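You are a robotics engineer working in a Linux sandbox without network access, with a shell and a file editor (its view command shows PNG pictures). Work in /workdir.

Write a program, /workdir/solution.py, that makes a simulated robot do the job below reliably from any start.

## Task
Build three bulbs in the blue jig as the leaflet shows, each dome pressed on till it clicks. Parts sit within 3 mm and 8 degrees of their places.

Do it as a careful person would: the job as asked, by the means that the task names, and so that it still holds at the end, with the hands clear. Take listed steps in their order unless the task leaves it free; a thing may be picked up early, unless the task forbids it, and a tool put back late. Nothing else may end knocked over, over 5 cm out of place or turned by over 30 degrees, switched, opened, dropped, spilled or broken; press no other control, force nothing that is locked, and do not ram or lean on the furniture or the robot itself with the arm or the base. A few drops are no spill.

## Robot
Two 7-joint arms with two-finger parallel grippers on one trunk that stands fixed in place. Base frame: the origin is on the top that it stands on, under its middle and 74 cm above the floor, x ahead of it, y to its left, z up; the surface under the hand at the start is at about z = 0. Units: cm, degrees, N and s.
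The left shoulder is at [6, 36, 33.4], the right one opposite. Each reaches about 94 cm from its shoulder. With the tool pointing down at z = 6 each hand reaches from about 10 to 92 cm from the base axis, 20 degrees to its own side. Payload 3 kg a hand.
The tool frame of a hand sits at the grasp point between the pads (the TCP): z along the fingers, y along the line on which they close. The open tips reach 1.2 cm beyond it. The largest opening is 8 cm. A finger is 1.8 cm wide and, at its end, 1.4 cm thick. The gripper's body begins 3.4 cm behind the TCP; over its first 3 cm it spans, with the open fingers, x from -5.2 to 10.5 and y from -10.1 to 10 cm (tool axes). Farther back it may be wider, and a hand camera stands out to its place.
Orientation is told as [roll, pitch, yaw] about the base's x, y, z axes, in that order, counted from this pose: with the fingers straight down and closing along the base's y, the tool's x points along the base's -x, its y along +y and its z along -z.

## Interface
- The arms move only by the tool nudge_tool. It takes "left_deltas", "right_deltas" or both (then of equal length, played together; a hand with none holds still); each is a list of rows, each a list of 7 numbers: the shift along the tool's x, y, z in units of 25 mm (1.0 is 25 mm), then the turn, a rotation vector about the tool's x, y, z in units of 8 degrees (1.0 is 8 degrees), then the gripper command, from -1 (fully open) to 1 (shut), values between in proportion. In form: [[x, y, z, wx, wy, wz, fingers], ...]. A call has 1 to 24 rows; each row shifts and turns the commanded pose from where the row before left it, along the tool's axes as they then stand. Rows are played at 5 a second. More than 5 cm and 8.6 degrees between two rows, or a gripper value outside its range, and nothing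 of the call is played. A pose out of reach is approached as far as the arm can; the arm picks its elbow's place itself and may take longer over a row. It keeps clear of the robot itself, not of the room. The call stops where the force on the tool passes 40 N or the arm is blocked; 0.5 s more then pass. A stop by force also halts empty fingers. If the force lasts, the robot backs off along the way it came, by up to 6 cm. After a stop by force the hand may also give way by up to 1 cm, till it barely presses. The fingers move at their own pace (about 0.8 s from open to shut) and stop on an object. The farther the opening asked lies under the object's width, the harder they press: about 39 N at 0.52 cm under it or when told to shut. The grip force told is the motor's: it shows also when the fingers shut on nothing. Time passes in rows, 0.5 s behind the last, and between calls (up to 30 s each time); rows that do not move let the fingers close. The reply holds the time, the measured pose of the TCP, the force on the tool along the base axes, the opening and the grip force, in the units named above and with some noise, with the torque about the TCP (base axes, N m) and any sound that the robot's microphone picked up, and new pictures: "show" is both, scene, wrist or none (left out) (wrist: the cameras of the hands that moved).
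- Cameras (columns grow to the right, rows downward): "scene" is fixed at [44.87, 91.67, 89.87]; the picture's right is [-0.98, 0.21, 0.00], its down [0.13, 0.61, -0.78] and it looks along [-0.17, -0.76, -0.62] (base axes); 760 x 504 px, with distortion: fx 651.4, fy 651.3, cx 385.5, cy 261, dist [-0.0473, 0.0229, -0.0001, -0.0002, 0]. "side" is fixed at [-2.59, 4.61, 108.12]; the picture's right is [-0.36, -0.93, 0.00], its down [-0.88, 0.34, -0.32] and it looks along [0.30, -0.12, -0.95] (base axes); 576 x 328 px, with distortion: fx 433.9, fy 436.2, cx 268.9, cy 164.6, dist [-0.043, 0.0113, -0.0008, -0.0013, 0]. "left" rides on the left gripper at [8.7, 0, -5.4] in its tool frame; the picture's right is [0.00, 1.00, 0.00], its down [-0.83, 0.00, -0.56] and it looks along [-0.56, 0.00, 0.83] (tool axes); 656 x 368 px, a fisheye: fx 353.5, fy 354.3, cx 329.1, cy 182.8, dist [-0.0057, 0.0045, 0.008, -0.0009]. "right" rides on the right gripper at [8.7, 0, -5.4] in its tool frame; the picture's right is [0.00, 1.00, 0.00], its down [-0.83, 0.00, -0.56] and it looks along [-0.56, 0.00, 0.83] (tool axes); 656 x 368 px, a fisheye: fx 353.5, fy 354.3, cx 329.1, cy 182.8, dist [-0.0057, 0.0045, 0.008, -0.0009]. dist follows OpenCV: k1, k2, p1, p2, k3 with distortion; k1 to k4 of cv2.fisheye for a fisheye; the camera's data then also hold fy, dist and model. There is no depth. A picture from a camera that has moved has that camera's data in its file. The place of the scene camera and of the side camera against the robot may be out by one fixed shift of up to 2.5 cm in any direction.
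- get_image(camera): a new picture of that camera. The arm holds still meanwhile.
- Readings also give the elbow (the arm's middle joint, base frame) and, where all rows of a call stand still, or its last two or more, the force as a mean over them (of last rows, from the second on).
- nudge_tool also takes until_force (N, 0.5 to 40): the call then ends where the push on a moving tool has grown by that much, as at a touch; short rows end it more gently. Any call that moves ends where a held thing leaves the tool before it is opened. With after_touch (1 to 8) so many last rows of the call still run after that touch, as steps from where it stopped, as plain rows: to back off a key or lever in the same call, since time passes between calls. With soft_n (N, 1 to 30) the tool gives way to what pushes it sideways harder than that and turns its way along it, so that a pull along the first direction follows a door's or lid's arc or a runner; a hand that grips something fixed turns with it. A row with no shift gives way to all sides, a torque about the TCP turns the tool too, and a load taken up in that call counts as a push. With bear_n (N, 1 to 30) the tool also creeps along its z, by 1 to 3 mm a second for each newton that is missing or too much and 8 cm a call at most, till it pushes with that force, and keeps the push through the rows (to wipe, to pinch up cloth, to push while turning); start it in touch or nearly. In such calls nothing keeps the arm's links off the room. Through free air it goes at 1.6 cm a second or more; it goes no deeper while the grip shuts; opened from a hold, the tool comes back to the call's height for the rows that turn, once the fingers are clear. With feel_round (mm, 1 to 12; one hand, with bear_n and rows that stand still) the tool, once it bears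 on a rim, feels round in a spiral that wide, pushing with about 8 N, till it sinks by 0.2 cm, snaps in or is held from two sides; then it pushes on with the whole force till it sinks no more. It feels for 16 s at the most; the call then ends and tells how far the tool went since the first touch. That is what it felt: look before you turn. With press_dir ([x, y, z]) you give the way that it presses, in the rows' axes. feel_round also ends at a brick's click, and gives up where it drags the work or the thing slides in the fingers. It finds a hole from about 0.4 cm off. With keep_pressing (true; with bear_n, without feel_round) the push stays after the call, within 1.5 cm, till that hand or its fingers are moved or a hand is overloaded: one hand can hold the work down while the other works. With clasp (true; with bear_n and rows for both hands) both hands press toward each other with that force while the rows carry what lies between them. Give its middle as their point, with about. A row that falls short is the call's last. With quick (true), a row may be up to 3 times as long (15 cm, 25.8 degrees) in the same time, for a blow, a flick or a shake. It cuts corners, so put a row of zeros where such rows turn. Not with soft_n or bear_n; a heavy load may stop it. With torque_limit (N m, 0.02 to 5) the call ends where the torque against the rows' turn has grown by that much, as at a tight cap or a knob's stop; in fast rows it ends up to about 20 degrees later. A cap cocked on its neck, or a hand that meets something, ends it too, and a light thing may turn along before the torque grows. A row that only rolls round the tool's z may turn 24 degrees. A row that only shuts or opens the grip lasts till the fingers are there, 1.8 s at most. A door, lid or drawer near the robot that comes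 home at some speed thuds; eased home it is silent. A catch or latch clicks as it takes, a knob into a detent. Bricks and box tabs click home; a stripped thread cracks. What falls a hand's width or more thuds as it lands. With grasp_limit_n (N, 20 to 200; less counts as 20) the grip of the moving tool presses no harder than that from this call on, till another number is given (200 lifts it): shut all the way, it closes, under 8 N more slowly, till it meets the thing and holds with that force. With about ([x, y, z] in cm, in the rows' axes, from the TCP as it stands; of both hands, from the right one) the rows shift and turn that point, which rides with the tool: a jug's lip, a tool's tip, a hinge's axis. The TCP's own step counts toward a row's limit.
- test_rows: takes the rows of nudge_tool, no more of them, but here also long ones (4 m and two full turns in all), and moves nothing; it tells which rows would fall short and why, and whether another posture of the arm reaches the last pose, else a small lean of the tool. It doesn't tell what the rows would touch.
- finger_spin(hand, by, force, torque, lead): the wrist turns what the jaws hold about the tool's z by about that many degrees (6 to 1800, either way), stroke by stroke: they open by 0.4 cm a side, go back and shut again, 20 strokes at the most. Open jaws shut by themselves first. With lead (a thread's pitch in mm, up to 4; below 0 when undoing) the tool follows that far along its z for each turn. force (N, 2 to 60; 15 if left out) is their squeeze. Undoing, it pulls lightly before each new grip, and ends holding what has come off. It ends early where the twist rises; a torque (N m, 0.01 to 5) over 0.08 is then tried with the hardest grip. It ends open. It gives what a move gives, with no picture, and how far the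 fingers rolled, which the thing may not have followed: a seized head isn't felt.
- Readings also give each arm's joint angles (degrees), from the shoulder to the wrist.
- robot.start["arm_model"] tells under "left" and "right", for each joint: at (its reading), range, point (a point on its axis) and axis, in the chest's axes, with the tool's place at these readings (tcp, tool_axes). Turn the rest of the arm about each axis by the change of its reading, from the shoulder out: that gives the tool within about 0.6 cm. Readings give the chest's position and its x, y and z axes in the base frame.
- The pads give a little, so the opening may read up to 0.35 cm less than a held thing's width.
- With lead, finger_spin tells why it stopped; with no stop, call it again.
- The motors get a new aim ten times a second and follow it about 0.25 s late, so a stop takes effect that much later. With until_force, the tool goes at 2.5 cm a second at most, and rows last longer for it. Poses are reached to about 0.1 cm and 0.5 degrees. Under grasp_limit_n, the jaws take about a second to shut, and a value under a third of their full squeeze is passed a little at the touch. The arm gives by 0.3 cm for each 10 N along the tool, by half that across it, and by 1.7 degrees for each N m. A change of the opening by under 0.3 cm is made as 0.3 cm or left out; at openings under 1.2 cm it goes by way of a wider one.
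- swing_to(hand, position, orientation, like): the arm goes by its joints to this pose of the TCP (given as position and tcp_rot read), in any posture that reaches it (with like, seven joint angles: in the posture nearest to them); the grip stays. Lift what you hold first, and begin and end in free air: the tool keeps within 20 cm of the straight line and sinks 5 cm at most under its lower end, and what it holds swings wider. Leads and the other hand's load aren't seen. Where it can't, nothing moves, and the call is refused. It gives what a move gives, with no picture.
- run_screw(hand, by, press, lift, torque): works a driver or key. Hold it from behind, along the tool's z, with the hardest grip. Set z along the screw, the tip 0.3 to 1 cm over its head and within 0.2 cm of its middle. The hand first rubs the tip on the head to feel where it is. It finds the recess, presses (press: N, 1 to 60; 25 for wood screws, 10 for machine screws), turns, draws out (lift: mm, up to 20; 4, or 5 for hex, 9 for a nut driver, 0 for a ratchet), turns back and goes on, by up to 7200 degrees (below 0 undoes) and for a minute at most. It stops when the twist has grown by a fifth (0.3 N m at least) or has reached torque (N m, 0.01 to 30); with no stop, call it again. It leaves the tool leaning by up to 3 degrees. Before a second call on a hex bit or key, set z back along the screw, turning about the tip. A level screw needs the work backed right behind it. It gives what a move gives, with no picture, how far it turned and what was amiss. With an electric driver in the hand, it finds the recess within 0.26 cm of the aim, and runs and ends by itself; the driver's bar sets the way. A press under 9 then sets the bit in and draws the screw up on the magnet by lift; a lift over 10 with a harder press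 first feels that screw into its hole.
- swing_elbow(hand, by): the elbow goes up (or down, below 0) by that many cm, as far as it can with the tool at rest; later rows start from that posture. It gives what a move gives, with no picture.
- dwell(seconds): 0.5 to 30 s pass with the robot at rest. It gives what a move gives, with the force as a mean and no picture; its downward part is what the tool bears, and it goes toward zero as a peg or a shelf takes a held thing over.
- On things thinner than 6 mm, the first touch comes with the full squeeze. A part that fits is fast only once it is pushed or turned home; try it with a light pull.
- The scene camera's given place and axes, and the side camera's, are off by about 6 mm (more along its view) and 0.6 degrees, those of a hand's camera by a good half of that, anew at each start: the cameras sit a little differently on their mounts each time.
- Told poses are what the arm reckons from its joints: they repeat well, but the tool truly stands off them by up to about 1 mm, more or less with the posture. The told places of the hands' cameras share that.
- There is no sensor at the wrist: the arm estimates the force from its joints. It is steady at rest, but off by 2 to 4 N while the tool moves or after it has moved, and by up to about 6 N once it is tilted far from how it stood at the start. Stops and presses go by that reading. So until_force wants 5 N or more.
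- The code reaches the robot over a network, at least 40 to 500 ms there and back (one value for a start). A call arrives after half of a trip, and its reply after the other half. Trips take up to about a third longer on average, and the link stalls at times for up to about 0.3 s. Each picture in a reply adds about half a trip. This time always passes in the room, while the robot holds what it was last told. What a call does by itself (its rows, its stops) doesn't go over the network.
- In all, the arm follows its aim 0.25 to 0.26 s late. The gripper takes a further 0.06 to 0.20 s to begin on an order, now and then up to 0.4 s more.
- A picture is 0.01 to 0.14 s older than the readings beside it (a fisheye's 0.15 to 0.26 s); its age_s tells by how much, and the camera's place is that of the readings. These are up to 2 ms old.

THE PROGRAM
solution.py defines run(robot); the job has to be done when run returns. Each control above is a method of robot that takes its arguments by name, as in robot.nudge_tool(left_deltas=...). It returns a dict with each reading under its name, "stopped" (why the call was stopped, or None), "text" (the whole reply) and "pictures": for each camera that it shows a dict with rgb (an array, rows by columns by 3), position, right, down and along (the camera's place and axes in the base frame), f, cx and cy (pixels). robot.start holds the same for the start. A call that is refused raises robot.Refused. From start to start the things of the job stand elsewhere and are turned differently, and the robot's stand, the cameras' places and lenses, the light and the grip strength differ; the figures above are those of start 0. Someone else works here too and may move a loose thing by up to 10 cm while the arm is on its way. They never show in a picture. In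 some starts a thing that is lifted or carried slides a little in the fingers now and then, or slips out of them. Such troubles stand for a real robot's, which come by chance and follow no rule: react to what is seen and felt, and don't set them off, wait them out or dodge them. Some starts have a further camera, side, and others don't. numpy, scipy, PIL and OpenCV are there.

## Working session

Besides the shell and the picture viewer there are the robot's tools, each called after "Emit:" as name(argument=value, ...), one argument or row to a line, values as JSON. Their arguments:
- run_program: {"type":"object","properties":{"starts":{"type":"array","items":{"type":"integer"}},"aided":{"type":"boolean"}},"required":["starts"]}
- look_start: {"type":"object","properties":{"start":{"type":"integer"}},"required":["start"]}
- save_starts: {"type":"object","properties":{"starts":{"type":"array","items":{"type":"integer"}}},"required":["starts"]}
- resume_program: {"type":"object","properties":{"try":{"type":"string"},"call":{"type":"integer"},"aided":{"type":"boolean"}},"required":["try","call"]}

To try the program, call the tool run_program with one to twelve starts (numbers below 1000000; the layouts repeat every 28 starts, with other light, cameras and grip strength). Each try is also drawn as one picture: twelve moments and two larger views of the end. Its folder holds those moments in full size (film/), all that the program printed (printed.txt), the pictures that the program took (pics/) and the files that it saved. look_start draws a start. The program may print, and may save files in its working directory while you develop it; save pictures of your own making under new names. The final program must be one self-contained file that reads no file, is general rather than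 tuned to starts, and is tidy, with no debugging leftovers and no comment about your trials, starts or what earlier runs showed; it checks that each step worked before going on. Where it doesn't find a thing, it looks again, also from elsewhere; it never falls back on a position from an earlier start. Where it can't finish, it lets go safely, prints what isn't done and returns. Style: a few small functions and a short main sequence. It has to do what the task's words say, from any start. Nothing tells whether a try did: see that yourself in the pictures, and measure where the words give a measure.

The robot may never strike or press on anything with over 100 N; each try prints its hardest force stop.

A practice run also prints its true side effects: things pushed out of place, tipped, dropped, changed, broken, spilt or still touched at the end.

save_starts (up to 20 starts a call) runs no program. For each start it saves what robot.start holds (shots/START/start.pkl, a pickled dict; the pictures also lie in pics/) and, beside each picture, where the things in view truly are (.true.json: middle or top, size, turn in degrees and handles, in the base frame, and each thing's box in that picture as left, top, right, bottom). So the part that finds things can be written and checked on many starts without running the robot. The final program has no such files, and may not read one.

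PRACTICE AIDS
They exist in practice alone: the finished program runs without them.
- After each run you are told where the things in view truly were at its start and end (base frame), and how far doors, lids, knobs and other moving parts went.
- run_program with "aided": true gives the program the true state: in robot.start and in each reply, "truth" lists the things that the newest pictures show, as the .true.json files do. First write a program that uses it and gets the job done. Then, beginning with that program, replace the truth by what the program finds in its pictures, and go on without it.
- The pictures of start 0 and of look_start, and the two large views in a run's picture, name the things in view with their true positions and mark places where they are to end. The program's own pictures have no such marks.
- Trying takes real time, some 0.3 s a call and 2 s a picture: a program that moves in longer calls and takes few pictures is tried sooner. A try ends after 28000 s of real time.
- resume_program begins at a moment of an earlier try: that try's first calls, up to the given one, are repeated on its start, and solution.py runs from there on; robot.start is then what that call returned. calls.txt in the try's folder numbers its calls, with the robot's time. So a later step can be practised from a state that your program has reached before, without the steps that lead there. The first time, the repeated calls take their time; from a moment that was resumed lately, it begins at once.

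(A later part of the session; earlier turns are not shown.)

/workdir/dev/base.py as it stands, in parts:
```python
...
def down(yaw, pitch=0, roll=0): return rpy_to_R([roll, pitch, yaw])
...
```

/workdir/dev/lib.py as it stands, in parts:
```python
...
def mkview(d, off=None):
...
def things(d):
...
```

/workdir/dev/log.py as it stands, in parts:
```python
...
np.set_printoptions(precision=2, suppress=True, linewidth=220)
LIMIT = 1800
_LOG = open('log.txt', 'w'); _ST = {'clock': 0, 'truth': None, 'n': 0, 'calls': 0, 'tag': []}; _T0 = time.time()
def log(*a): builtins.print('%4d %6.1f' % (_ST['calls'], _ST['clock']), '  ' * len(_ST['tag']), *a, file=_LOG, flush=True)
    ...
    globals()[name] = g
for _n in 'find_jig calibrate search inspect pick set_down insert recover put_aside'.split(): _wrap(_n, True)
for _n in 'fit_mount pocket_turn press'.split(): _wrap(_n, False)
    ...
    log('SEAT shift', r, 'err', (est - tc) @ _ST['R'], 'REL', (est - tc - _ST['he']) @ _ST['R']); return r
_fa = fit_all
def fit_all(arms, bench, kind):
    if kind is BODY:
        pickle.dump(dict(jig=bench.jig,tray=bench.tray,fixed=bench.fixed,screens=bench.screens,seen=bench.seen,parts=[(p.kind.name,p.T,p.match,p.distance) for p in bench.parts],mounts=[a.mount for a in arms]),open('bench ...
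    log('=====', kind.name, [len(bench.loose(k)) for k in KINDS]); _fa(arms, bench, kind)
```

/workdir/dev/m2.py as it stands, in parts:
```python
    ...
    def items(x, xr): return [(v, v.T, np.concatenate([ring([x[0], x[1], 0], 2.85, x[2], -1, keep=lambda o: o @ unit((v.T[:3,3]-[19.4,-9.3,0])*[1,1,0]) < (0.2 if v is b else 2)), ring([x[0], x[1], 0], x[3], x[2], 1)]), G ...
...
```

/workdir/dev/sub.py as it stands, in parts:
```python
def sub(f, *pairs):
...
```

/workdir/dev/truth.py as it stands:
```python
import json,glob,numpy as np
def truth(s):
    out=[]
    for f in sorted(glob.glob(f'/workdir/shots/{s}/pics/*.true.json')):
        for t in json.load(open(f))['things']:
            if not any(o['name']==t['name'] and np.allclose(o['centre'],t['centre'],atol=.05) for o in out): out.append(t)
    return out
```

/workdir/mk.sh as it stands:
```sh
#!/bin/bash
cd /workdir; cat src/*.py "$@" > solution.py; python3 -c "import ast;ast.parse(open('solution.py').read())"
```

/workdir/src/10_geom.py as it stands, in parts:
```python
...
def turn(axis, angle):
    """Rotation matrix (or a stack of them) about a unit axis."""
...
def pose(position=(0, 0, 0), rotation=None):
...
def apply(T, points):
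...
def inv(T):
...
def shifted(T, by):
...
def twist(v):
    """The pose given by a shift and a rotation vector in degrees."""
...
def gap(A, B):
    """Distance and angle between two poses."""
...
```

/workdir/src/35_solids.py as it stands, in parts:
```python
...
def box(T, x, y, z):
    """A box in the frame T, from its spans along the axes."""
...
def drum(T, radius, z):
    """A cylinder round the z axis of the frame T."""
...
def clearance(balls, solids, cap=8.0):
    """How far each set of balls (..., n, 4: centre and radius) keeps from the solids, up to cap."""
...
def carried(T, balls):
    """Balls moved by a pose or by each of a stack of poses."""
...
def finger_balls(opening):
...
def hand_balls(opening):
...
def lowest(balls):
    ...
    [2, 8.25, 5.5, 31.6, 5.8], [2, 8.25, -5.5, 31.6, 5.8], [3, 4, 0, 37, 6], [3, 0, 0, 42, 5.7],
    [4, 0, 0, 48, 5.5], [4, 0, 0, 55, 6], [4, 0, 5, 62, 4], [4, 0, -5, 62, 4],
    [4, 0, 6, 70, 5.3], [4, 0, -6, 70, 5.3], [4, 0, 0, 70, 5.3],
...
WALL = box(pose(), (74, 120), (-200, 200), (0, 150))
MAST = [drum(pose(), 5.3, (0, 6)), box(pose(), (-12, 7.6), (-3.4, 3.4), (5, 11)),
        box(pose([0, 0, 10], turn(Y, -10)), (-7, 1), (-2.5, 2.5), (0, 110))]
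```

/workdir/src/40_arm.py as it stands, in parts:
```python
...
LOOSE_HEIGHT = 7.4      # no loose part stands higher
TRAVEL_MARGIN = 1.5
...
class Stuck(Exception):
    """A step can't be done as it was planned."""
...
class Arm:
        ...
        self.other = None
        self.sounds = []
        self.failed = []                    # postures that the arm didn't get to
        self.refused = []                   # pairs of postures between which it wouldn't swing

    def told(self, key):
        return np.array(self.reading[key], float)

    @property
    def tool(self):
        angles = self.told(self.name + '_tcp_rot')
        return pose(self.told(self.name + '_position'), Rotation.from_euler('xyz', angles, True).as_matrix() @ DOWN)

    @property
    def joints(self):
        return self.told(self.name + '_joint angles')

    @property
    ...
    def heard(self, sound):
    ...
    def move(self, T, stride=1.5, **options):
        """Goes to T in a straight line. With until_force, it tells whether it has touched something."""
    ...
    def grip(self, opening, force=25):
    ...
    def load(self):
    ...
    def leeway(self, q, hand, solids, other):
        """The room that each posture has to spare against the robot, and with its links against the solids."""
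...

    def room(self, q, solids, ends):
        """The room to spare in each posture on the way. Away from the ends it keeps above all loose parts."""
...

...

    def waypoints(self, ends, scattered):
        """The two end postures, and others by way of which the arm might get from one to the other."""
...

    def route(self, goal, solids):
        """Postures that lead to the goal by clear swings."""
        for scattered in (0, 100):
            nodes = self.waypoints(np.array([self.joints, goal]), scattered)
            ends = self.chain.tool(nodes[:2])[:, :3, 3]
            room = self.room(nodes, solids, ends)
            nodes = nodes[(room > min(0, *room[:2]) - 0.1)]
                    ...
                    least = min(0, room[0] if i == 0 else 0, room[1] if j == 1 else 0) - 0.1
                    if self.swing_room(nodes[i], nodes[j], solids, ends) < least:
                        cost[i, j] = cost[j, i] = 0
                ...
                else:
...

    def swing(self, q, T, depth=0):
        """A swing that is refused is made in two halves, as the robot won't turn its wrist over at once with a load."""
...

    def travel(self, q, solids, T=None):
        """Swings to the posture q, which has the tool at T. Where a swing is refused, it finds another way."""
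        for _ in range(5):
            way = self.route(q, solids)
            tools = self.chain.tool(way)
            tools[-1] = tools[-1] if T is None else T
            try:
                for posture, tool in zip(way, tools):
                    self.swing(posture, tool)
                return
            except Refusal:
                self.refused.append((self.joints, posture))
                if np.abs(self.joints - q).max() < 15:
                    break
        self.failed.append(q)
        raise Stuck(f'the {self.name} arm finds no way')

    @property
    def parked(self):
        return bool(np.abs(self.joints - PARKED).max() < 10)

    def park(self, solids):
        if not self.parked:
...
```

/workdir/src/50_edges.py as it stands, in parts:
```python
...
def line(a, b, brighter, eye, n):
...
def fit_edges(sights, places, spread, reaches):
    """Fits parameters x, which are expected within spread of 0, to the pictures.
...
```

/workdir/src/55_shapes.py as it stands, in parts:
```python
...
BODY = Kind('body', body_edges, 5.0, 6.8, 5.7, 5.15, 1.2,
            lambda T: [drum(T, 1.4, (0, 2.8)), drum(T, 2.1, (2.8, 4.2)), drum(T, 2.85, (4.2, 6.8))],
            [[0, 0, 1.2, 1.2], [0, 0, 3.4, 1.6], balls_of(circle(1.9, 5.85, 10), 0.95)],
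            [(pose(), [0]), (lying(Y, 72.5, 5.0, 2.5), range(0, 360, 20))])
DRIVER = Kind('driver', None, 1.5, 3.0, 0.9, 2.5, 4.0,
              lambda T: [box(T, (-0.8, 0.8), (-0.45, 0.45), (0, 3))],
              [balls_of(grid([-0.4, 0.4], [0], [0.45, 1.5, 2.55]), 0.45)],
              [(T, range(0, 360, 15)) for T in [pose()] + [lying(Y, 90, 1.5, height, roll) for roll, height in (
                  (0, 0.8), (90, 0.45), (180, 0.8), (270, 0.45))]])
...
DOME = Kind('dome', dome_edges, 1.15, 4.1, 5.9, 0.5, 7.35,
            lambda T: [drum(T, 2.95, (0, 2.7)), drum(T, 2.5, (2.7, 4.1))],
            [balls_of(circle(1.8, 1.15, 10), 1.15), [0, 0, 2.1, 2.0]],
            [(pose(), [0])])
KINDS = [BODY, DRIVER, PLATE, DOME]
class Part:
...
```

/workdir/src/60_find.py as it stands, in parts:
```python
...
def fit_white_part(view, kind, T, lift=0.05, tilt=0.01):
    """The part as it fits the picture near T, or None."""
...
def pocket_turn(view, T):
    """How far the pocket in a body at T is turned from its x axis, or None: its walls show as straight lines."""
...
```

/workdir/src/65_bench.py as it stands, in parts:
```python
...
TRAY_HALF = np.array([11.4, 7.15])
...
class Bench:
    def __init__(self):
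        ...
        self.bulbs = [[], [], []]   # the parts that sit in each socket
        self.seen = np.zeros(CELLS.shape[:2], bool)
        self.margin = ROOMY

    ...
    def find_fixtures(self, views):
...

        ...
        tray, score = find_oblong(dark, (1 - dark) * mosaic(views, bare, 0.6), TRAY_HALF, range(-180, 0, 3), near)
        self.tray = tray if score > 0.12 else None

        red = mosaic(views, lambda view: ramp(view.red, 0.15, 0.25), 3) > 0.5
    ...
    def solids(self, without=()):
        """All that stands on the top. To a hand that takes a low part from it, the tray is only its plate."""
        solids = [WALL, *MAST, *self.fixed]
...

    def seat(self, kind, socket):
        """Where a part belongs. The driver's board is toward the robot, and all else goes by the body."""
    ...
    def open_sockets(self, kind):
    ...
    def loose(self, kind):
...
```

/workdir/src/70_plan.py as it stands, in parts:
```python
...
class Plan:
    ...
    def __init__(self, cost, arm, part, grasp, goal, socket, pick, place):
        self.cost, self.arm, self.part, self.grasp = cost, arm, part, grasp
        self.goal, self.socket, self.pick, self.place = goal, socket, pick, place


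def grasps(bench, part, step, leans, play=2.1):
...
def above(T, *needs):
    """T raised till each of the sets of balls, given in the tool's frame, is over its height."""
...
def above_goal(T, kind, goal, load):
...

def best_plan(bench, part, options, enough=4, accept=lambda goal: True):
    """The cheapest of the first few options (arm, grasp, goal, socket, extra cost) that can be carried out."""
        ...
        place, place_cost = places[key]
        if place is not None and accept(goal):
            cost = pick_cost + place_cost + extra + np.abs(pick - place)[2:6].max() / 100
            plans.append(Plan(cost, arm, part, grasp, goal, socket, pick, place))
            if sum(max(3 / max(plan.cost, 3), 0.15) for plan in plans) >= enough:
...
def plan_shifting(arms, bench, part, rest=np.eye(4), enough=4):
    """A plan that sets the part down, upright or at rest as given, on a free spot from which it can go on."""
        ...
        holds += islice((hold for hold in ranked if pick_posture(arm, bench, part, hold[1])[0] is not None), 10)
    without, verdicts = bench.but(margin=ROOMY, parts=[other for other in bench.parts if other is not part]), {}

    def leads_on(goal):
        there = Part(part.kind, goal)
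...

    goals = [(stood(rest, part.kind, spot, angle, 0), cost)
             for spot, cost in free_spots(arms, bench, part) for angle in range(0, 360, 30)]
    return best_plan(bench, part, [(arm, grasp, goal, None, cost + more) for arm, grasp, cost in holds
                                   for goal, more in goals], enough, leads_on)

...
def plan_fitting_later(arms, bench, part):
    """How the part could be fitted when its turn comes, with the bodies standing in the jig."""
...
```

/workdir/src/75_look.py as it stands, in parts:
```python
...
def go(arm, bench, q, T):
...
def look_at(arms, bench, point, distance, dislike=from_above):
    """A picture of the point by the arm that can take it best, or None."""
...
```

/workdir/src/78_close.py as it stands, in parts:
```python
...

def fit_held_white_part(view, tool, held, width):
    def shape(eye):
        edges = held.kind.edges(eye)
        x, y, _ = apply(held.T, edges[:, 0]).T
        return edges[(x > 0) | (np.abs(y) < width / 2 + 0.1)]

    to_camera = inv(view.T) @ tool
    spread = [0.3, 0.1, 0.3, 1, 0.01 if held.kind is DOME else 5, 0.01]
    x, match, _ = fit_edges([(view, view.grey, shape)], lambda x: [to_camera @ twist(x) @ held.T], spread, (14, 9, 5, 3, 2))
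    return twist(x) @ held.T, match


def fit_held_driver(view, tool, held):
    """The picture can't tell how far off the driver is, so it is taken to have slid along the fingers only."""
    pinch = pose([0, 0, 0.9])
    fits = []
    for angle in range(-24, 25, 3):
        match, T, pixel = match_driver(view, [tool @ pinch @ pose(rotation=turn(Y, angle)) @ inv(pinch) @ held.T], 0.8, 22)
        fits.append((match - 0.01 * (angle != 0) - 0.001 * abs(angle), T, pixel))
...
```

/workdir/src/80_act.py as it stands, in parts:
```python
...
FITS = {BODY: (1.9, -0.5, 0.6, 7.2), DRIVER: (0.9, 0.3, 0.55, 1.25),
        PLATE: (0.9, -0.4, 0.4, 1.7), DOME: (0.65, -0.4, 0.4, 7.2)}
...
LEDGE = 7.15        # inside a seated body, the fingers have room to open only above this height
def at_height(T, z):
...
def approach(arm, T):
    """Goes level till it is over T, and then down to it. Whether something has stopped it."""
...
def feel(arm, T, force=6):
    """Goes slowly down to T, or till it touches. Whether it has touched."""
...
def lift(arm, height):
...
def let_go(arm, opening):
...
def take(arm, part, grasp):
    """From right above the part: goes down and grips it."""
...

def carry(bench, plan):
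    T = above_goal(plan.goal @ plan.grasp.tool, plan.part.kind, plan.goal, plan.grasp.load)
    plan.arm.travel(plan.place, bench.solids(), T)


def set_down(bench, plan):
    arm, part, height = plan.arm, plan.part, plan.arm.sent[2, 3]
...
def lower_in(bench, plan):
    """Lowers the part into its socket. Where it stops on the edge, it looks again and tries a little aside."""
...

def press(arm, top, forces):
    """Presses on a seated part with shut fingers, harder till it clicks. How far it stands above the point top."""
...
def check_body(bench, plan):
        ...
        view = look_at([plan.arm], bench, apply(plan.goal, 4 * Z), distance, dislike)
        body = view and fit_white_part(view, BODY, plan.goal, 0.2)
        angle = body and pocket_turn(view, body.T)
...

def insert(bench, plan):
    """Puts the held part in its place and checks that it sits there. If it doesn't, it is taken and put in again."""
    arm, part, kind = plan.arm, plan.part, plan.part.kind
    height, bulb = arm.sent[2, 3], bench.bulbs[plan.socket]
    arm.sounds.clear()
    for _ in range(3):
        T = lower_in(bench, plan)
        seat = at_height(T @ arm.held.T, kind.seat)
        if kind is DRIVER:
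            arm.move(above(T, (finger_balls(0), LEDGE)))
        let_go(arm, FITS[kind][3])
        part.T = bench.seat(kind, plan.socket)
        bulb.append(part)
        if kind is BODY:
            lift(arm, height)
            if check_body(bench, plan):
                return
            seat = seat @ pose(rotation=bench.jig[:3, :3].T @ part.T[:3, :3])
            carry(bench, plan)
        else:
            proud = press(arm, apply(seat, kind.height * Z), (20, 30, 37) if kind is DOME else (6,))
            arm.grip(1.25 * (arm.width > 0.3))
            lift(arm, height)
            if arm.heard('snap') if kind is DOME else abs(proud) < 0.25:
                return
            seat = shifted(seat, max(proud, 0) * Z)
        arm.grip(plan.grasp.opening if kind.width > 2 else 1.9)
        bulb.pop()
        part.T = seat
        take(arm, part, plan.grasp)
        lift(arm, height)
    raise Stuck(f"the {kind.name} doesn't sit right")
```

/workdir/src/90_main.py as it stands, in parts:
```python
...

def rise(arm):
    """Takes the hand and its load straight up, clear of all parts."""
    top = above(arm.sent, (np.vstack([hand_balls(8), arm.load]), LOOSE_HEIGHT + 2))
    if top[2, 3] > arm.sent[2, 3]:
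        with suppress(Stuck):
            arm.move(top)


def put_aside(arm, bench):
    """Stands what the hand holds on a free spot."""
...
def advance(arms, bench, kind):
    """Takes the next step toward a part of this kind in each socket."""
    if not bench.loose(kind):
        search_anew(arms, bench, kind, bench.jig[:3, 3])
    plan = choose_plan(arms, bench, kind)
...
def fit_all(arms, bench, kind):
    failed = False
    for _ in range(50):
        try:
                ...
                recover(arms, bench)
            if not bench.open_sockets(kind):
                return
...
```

```bash
cd /workdir && cat > dev/ed1.py <<'EOF'
exec(open('/workdir/dev/sub.py').read())
sub('src/35_solids.py',("[4, 0, 5, 62, 4], [4, 0, -5, 62, 4],","[4, 0, 5, 62, 5.7], [4, 0, -5, 62, 5.7],"))
sub('src/65_bench.py',
("""        self.tray = tray if score > 0.12 else None
""","""        if score > 0.12:
            self.tray = tray
            self.fixed.append(box(tray, *np.outer(TRAY_HALF + 0.1, [-1, 1]), (0, 0.6)))
            for x in (-7.7, 0, 7.7):
                self.fixed += [drum(tray @ pose([x, -4, 0]), 1.9, (0, 2.5)),
                               box(tray, (x - 1.2, x + 1.2), (3.8, 5.6), (0, 1.6))]
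"""),
(('        """All that stands on the top. To a hand', "    def seat("),
'''        parts = [part for part in sum(self.bulbs, self.parts) if part not in without]
        return [WALL, *MAST, *self.fixed, *(solid for part in parts for solid in part.solids)]

'''),
("""        self.seen = np.zeros""","""        self.unchecked = None       # the plan by which a part was put in that has still to be checked
        self.seen = np.zeros"""))
sub('src/78_close.py',
(("def fit_held_white_part", "def fit_held_driver"),
'''def fit_held_white_part(view, tool, held, width):
    """A dome gives a little in the grip, and any part may have slid down."""
    def shape(eye):
        edges = held.kind.edges(eye)
        x, y, _ = apply(T, edges[:, 0]).T
        return edges[(x > 0) | (np.abs(y) < width / 2 + 0.1)]

    to_camera = inv(view.T) @ tool @ np.diag([1, min((width + 0.15) / held.kind.width, 1), 1, 1])
    spread, best = [0.3, 0.1, 0.3, 1, 0.01 if held.kind is DOME else 5, 0.01], (held.T, 0)
    for slide in np.arange(0, 1.7 if held.kind is BODY else 1, 0.4):
        T = shifted(held.T, -slide * tool[2, :3])
        x, match, _ = fit_edges([(view, view.grey, shape)], lambda x: [to_camera @ twist(x) @ T], spread, (14, 9, 5, 3, 2))
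        if match > best[1] + 0.05:
            best = twist(x) @ T, match
    return best


'''))
sub('src/40_arm.py',
(("    def room(self, q, solids, ends):","    def waypoints"),
'''    def room(self, q, solids, ends, extra):
        """The room to spare in each posture on the way.

        Away from the ends, the hand keeps above all loose parts and up to extra farther from all things."""
        tools, hand = self.chain.tool(q), hand_balls(self.width)
        balls = carried(tools, np.vstack([hand, self.load]))
        away = np.linalg.norm(tools[:, None, :2, 3] - ends[:, :2], axis=2).min(1) - 7
        gaps = np.minimum(clearance(balls, solids), lowest(balls) - LOOSE_HEIGHT * (away > 0))
        return np.minimum(gaps - TRAVEL_MARGIN - np.clip(away / 6, 0, extra),
                          self.leeway(q, hand, solids, self.other.joints) + 0.7)

    def swing_room(self, a, b, *setting):
        """The least room on a swing from a to b, if the tool keeps near enough to the straight line."""
        q = np.linspace(a, b, int(np.abs(b - a).max() / 1.5) + 3)
        way = self.chain.tool(q)[:, :3, 3]
        chord = np.linspace(way[0], way[-1], 30)
        if (np.linalg.norm(way[:, None] - chord, axis=2).min(1).max() > 16
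                or way[:, 2].min() < min(way[0, 2], way[-1, 2]) - 3.5):
            return -np.inf
        return self.room(q, *setting).min()

'''),
("for scattered in (0, 100):","for scattered, extra in ((0, 3), (100, 3), (200, 0)):"),
("""            ends = self.chain.tool(nodes[:2])[:, :3, 3]
            room = self.room(nodes, solids, ends)""","""            setting = solids, self.chain.tool(nodes[:2])[:, :3, 3], extra
            room = self.room(nodes, *setting)"""),
("self.swing_room(nodes[i], nodes[j], solids, ends)","self.swing_room(nodes[i], nodes[j], *setting)"),
(("    def travel(self","    @property\n    def parked"),
'''    def travel(self, q, solids, T=None):
        """Swings to the posture q, which has the tool at T.

        Where a swing is refused or ends in another posture than planned, it finds a new way from there."""
        for _ in range(8):
            *way, _ = self.route(q, solids)
            try:
                for posture in way:
                    self.swing(posture, self.chain.tool(posture)[0])
                    if np.abs(self.joints - posture).max() > 7:
                        break
                else:
                    posture = q
                    return self.swing(q, self.chain.tool(q)[0] if T is None else T)
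            except Refusal:
                if np.abs(self.joints - q).max() < 15:
                    break
            self.refused.append((self.joints, posture))
        self.failed.append(q)
        raise Stuck(f'the {self.name} arm finds no way')

'''))
sub('src/70_plan.py',
("accept=lambda goal: True):","later=lambda goal: 0):"),
("""        if place is not None and accept(goal):
            cost = pick_cost + place_cost + extra + np.abs(pick - place)[2:6].max() / 100
""","""        if place is not None and later(goal) < np.inf:
            cost = pick_cost + place_cost + extra + later(goal) + np.abs(pick - place)[2:6].max() / 100
"""),
(("    def leads_on(goal):","    goals = [(stood"),
'''    def later(goal):
        there = Part(part.kind, goal)
        key = tuple((goal[:3, 3] if there.upright and part.kind is not DRIVER else goal).round(1).flat)
        if key not in costs:
            plan = (plan_fitting_later(arms, without, there) if there.upright
                    else plan_shifting(arms, without, there, enough=0))
            costs[key] = plan.cost if plan else np.inf
        return costs[key]

'''),
("without, verdicts =","without, costs ="),("enough, leads_on)","enough, later)"))
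sub('src/80_act.py',
(("def press(arm",None),
'''def insert(bench, plan):
    arm, part, height = plan.arm, plan.part, plan.arm.sent[2, 3]
    arm.sounds.clear()
    T = lower_in(bench, plan)
    if part.kind is DRIVER:
        arm.move(above(T, (finger_balls(0), LEDGE)))
    plan.goal = at_height(pose((T @ arm.held.T)[:3, 3], plan.goal[:3, :3]), part.kind.seat)
    part.T, bench.unchecked = bench.seat(part.kind, plan.socket), plan
    bench.bulbs[plan.socket].append(part)
    let_go(arm, FITS[part.kind][3])
    lift(arm, height)


def press(bench, plan):
    """Presses on the part with shut fingers, on a dome till it clicks. How far it stands above its seat."""
    arm, kind = plan.arm, plan.part.kind
    if gap(arm.sent, plan.over)[0] > 3:
        go(arm, bench, plan.place, plan.over)
    R = arm.sent[:3, :3]
    T = pose(apply(plan.goal, kind.height * Z) - R @ [0.9 * np.clip(-R[2, 0] * 10, -1, 1), 0, 1.2], R)
    arm.grip(0)
    approach(arm, shifted(T, 0.7 * Z))
    for force in (20, 28, 34) if kind is DOME else (6,):
        touched = feel(arm, shifted(T, -(0.3 + force / 25) * Z), force)
        proud = arm.tool[2, 3] - T[2, 3] if touched else -1.0
        if arm.heard('snap') or abs(proud) > 0.3:
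            break
    lift(arm, plan.over[2, 3])
    return proud


def body_in_socket(bench, plan):
    """Looks into the seated body. How far its pins are turned from the jig's line, or None if it isn't there."""
    def dislike(swivel, tilt, R):
        return abs(swivel) / 120 + tilt / 5

    for distance in (16, 22, 30):
        view = look_at([plan.arm], bench, apply(plan.goal, 4 * Z), distance, dislike)
        body = view and fit_white_part(view, BODY, plan.part.T, 0.2)
        angle = body and pocket_turn(view, body.T)
        if angle is not None and np.linalg.norm(body.middle - plan.part.middle) < 0.6:
            return angle
    return None


def check(bench, plan):
    """Makes sure that the part last put in sits right, and takes it out again if it doesn't."""
    arm, part = plan.arm, plan.part
    if part.kind is BODY:
        angle = body_in_socket(bench, plan)
        part.T = part.T @ pose(rotation=turn(Z, angle or 0))
        sits, proud = angle is not None and abs(angle) < 5, 0
    else:
        proud = press(bench, plan)
        sits = arm.heard('snap') if part.kind is DOME else abs(proud) < 0.25
    if not sits:
        arm.grip(plan.grasp.opening if part.kind.width > 2 else 1.9)
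        go(arm, bench, plan.place, plan.over)
    bench.unchecked = None
    if not sits:
        bench.bulbs[plan.socket].pop()
        part.T = shifted(plan.goal, max(proud, 0) / 2 * Z)
        take(arm, part, plan.grasp)
        raise Stuck(f"the {part.kind.name} doesn't sit right")
'''),
(("def carry(bench","def set_down"),
'''def carry(bench, plan):
    plan.arm.travel(plan.place, bench.solids(), plan.over)


'''))
sub('src/70_plan.py',
("""        self.goal, self.socket, self.pick, self.place = goal, socket, pick, place
""","""        self.goal, self.socket, self.pick, self.place = goal, socket, pick, place
        self.over = above_goal(goal @ grasp.tool, part.kind, goal, grasp.load)
"""))
sub('src/90_main.py',
(("def rise(arm):","def put_aside"),
'''def rise(arm):
    """Takes the hand and its load straight up, clear of all parts."""
    top = above(arm.sent, (np.vstack([hand_balls(8), arm.load]), LOOSE_HEIGHT + 2))
    if arm.sent[2, 3] < 15:
        with suppress(Stuck):
            lift(arm, max(top[2, 3], arm.sent[2, 3] + 3))


'''),
("""    if not bench.loose(kind):
        search_anew""","""    if bench.unchecked:
        return check(bench, bench.unchecked)
    if not bench.loose(kind):
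        search_anew"""),
("if not bench.open_sockets(kind):","if not bench.open_sockets(kind) and not bench.unchecked:"),
("range(50)","range(60)"))
sub('dev/log.py',("'find_jig calibrate search inspect pick set_down insert recover put_aside'","'find_jig calibrate search inspect pick set_down insert check recover put_aside'"),
("_fa = fit_all\n","""def _dump(name, arms, bench):
    P = lambda p: (p.kind.name, p.T, p.match, p.distance)
    pickle.dump(dict(jig=bench.jig,tray=bench.tray,fixed=bench.fixed,screens=bench.screens,seen=bench.seen,parts=[P(p) for p in bench.parts],bulbs=[[P(p) for p in b] for b in bench.bulbs],mounts=[a.mount for a in arms],failed=[a.failed for a in arms]),open(name,'wb'))
_cp = choose_plan
def choose_plan(arms, bench, kind):
    _dump('last.pkl', arms, bench); t = time.process_time(); r = _cp(arms, bench, kind)
    if time.process_time() - t > 15: log('NOTE plan%.0fs' % (time.process_time() - t))
    return r
_fa = fit_all
"""),
(("        pickle.dump(dict(jig=bench.jig,tray=bench.tray,fixed=bench.fixed,screens=bench.screens,seen=bench.seen,parts=[(p.kind","    log('====='"),"        _dump('bench.pkl', arms, bench)\n"))
EOF
cat dev/sub.py; python3 dev/ed1.py && sed -n '/def fit_white_part/,/^def /p' src/60_find.py
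```

```text
def sub(f, *pairs):
    f = '/workdir/' + f; s = open(f).read()
    for old, new in pairs:
        if isinstance(old, tuple): old = s[s.index(old[0]):s.index(old[1], s.index(old[0])) if old[1] else None]
        assert old in s, old
        s = s.replace(old, new)
    open(f, 'w').write(s)
def fit_white_part(view, kind, T, lift=0.05, tilt=0.01):
    """The part as it fits the picture near T, or None."""
    upright = tilt_of(T) < 20
    spread = [1, 1, lift, tilt, tilt, 0.01] if upright else [1, 1, max(lift, 0.1), max(tilt, 1), max(tilt, 1), 15]
    far = view.scale(T[:3, 3]) * 0.45
    T, match, shown = fit_pose(view, kind.edges, T, spread, (max(far, 3), max(far / 2, 2.5), 2), pivot=kind.middle[2])
    part = Part(kind, T, match * min(shown + 0.2, 1), np.linalg.norm(T[:3, 3] - view.eye))
    return part if shown > 0.5 and match > 0.5 else None


def find_white_parts(view, allowed, floor):
```

```bash
cd /workdir && cat > dev/ed2.py <<'EOF'
exec(open('/workdir/dev/sub.py').read())
sub('src/80_act.py',("fit_white_part(view, BODY, plan.part.T, 0.2)","fit_white_part(view, BODY, plan.goal, 0.2)"),
("part.T = part.T @ pose(rotation=turn(Z, angle or 0))","part.T = pose(part.T[:3, 3], turn(Z, angle or 0) @ bench.jig[:3, :3])"))
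EOF
python3 dev/ed2.py; cat > dev/t_held.py <<'EOF'
exec(open('/workdir/dev/lib.py').read())
KN={k.name:k for k in KINDS}; res={}
for run in sorted(glob.glob(f'/workdir/runs/{sys.argv[1]}_*')):
    for f in sorted(glob.glob(f'{run}/v*.pkl')):
        d=pickle.load(open(f,'rb'))
        if d['held'] and d['held'][0]!='driver':
            kind=KN[d['held'][0]]; v=mkview(d); v.T=v.told@d['mount']; v.hidden[:]=0
            c0=apply(v.tool@d['held'][1],kind.height/2*Z)
            t=min((t for t in d['truth'] if kind.name in t['name']),key=lambda t:np.linalg.norm(np.array(t['centre'])-c0))
            if t['tilt']>6: continue
            t0=time.time(); T,m=fit_held_white_part(v,v.tool,Part(kind,d['held'][1]),d['w'])
            e=(apply(v.tool@T,kind.height/2*Z)-t['centre'])@v.tool[:3,:3]; e0=(c0-t['centre'])@v.tool[:3,:3]
            res.setdefault(kind.name,[]).append([*e,m,time.time()-t0])
            if np.abs(e).max()>0.25 or np.abs(e0).max()>0.5 or m<0.5: print(run[-3:],f[-7:-4],kind.name,'prior',e0,'err',e,'m%.2f'%m,t['tilt'])
for k,r in res.items(): print(k,len(r),np.mean(r,0),np.std(r,0))
EOF
python3 dev/t_held.py 021
```

```text
109 029 body prior [-0.3   0.09 -1.49] err [0.03 0.22 0.04] m0.82 4
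109 030 body prior [-0.1   0.03 -1.42] err [-0.01  0.16  0.12] m0.84 0
109 031 body prior [ 0.04  0.08 -1.44] err [-0.01  0.22  0.1 ] m0.85 2
109 032 body prior [ 0.11  0.07 -1.43] err [-0.    0.21  0.08] m0.85 3
109 033 body prior [ 0.1   0.08 -1.44] err [0.03 0.2  0.12] m0.80 2
109 034 body prior [-0.02  0.12 -1.45] err [0.   0.24 0.05] m0.84 1
109 035 body prior [-0.03  0.1  -1.43] err [-0.02  0.23  0.1 ] m0.84 1
109 069 dome prior [0.02 0.12 0.03] err [0.06 0.27 0.01] m0.65 0
t84 030 body prior [-0.29  0.09  0.01] err [-0.15  0.18  0.04] m0.47 1
body 33 [-0.04  0.08  0.07  0.82  0.06] [0.08 0.1  0.04 0.1  0.01]
plate 23 [-0.07  0.01  0.12  0.93  0.03] [0.09 0.07 0.07 0.06 0.  ]
dome 41 [-0.02  0.07 -0.03  0.7   0.04] [0.06 0.08 0.04 0.06 0.  ]
```

```bash
cd /workdir && sed -i 's/^LIMIT = 1800/LIMIT = 1600/' dev/log.py && ./mk.sh dev/log.py && python3 -m pyflakes solution.py 2>/dev/null | head; cat > dev/imp.sh <<'EOF'
cd /tmp && python3 -c "
import importlib.util
s=importlib.util.spec_from_file_location('s','/workdir/solution.py');m=importlib.util.module_from_spec(s);s.loader.exec_module(m);print('imports ok')"
EOF
bash dev/imp.sh; (time python3 dev/t_plan.py 100 97) 2>&1 | cut -c1-300
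```

```text
imports ok
16 -43.0 dr[17 -31]>[18 -15]L17/55 boL7 boR6 boR9/18 drR9 drR7 dr[53 -11]>[46 -3]R10 drR8 plR6 plR8 plR6 doR10/18 doR6 doR6 11s
13 -38.0 do[20 -43]>[42 2]R15/18 dr[45 -13]>[46 -68]R12 boL5/18 boR6 bo[42 -17]>[30 -4]R11/72 boR5 drL4 drR7 drR8 plR6 plR5 plR5 doL3 doR7 doR7 13s

real	0m24.993s
user	0m24.772s
sys	0m0.111s
```

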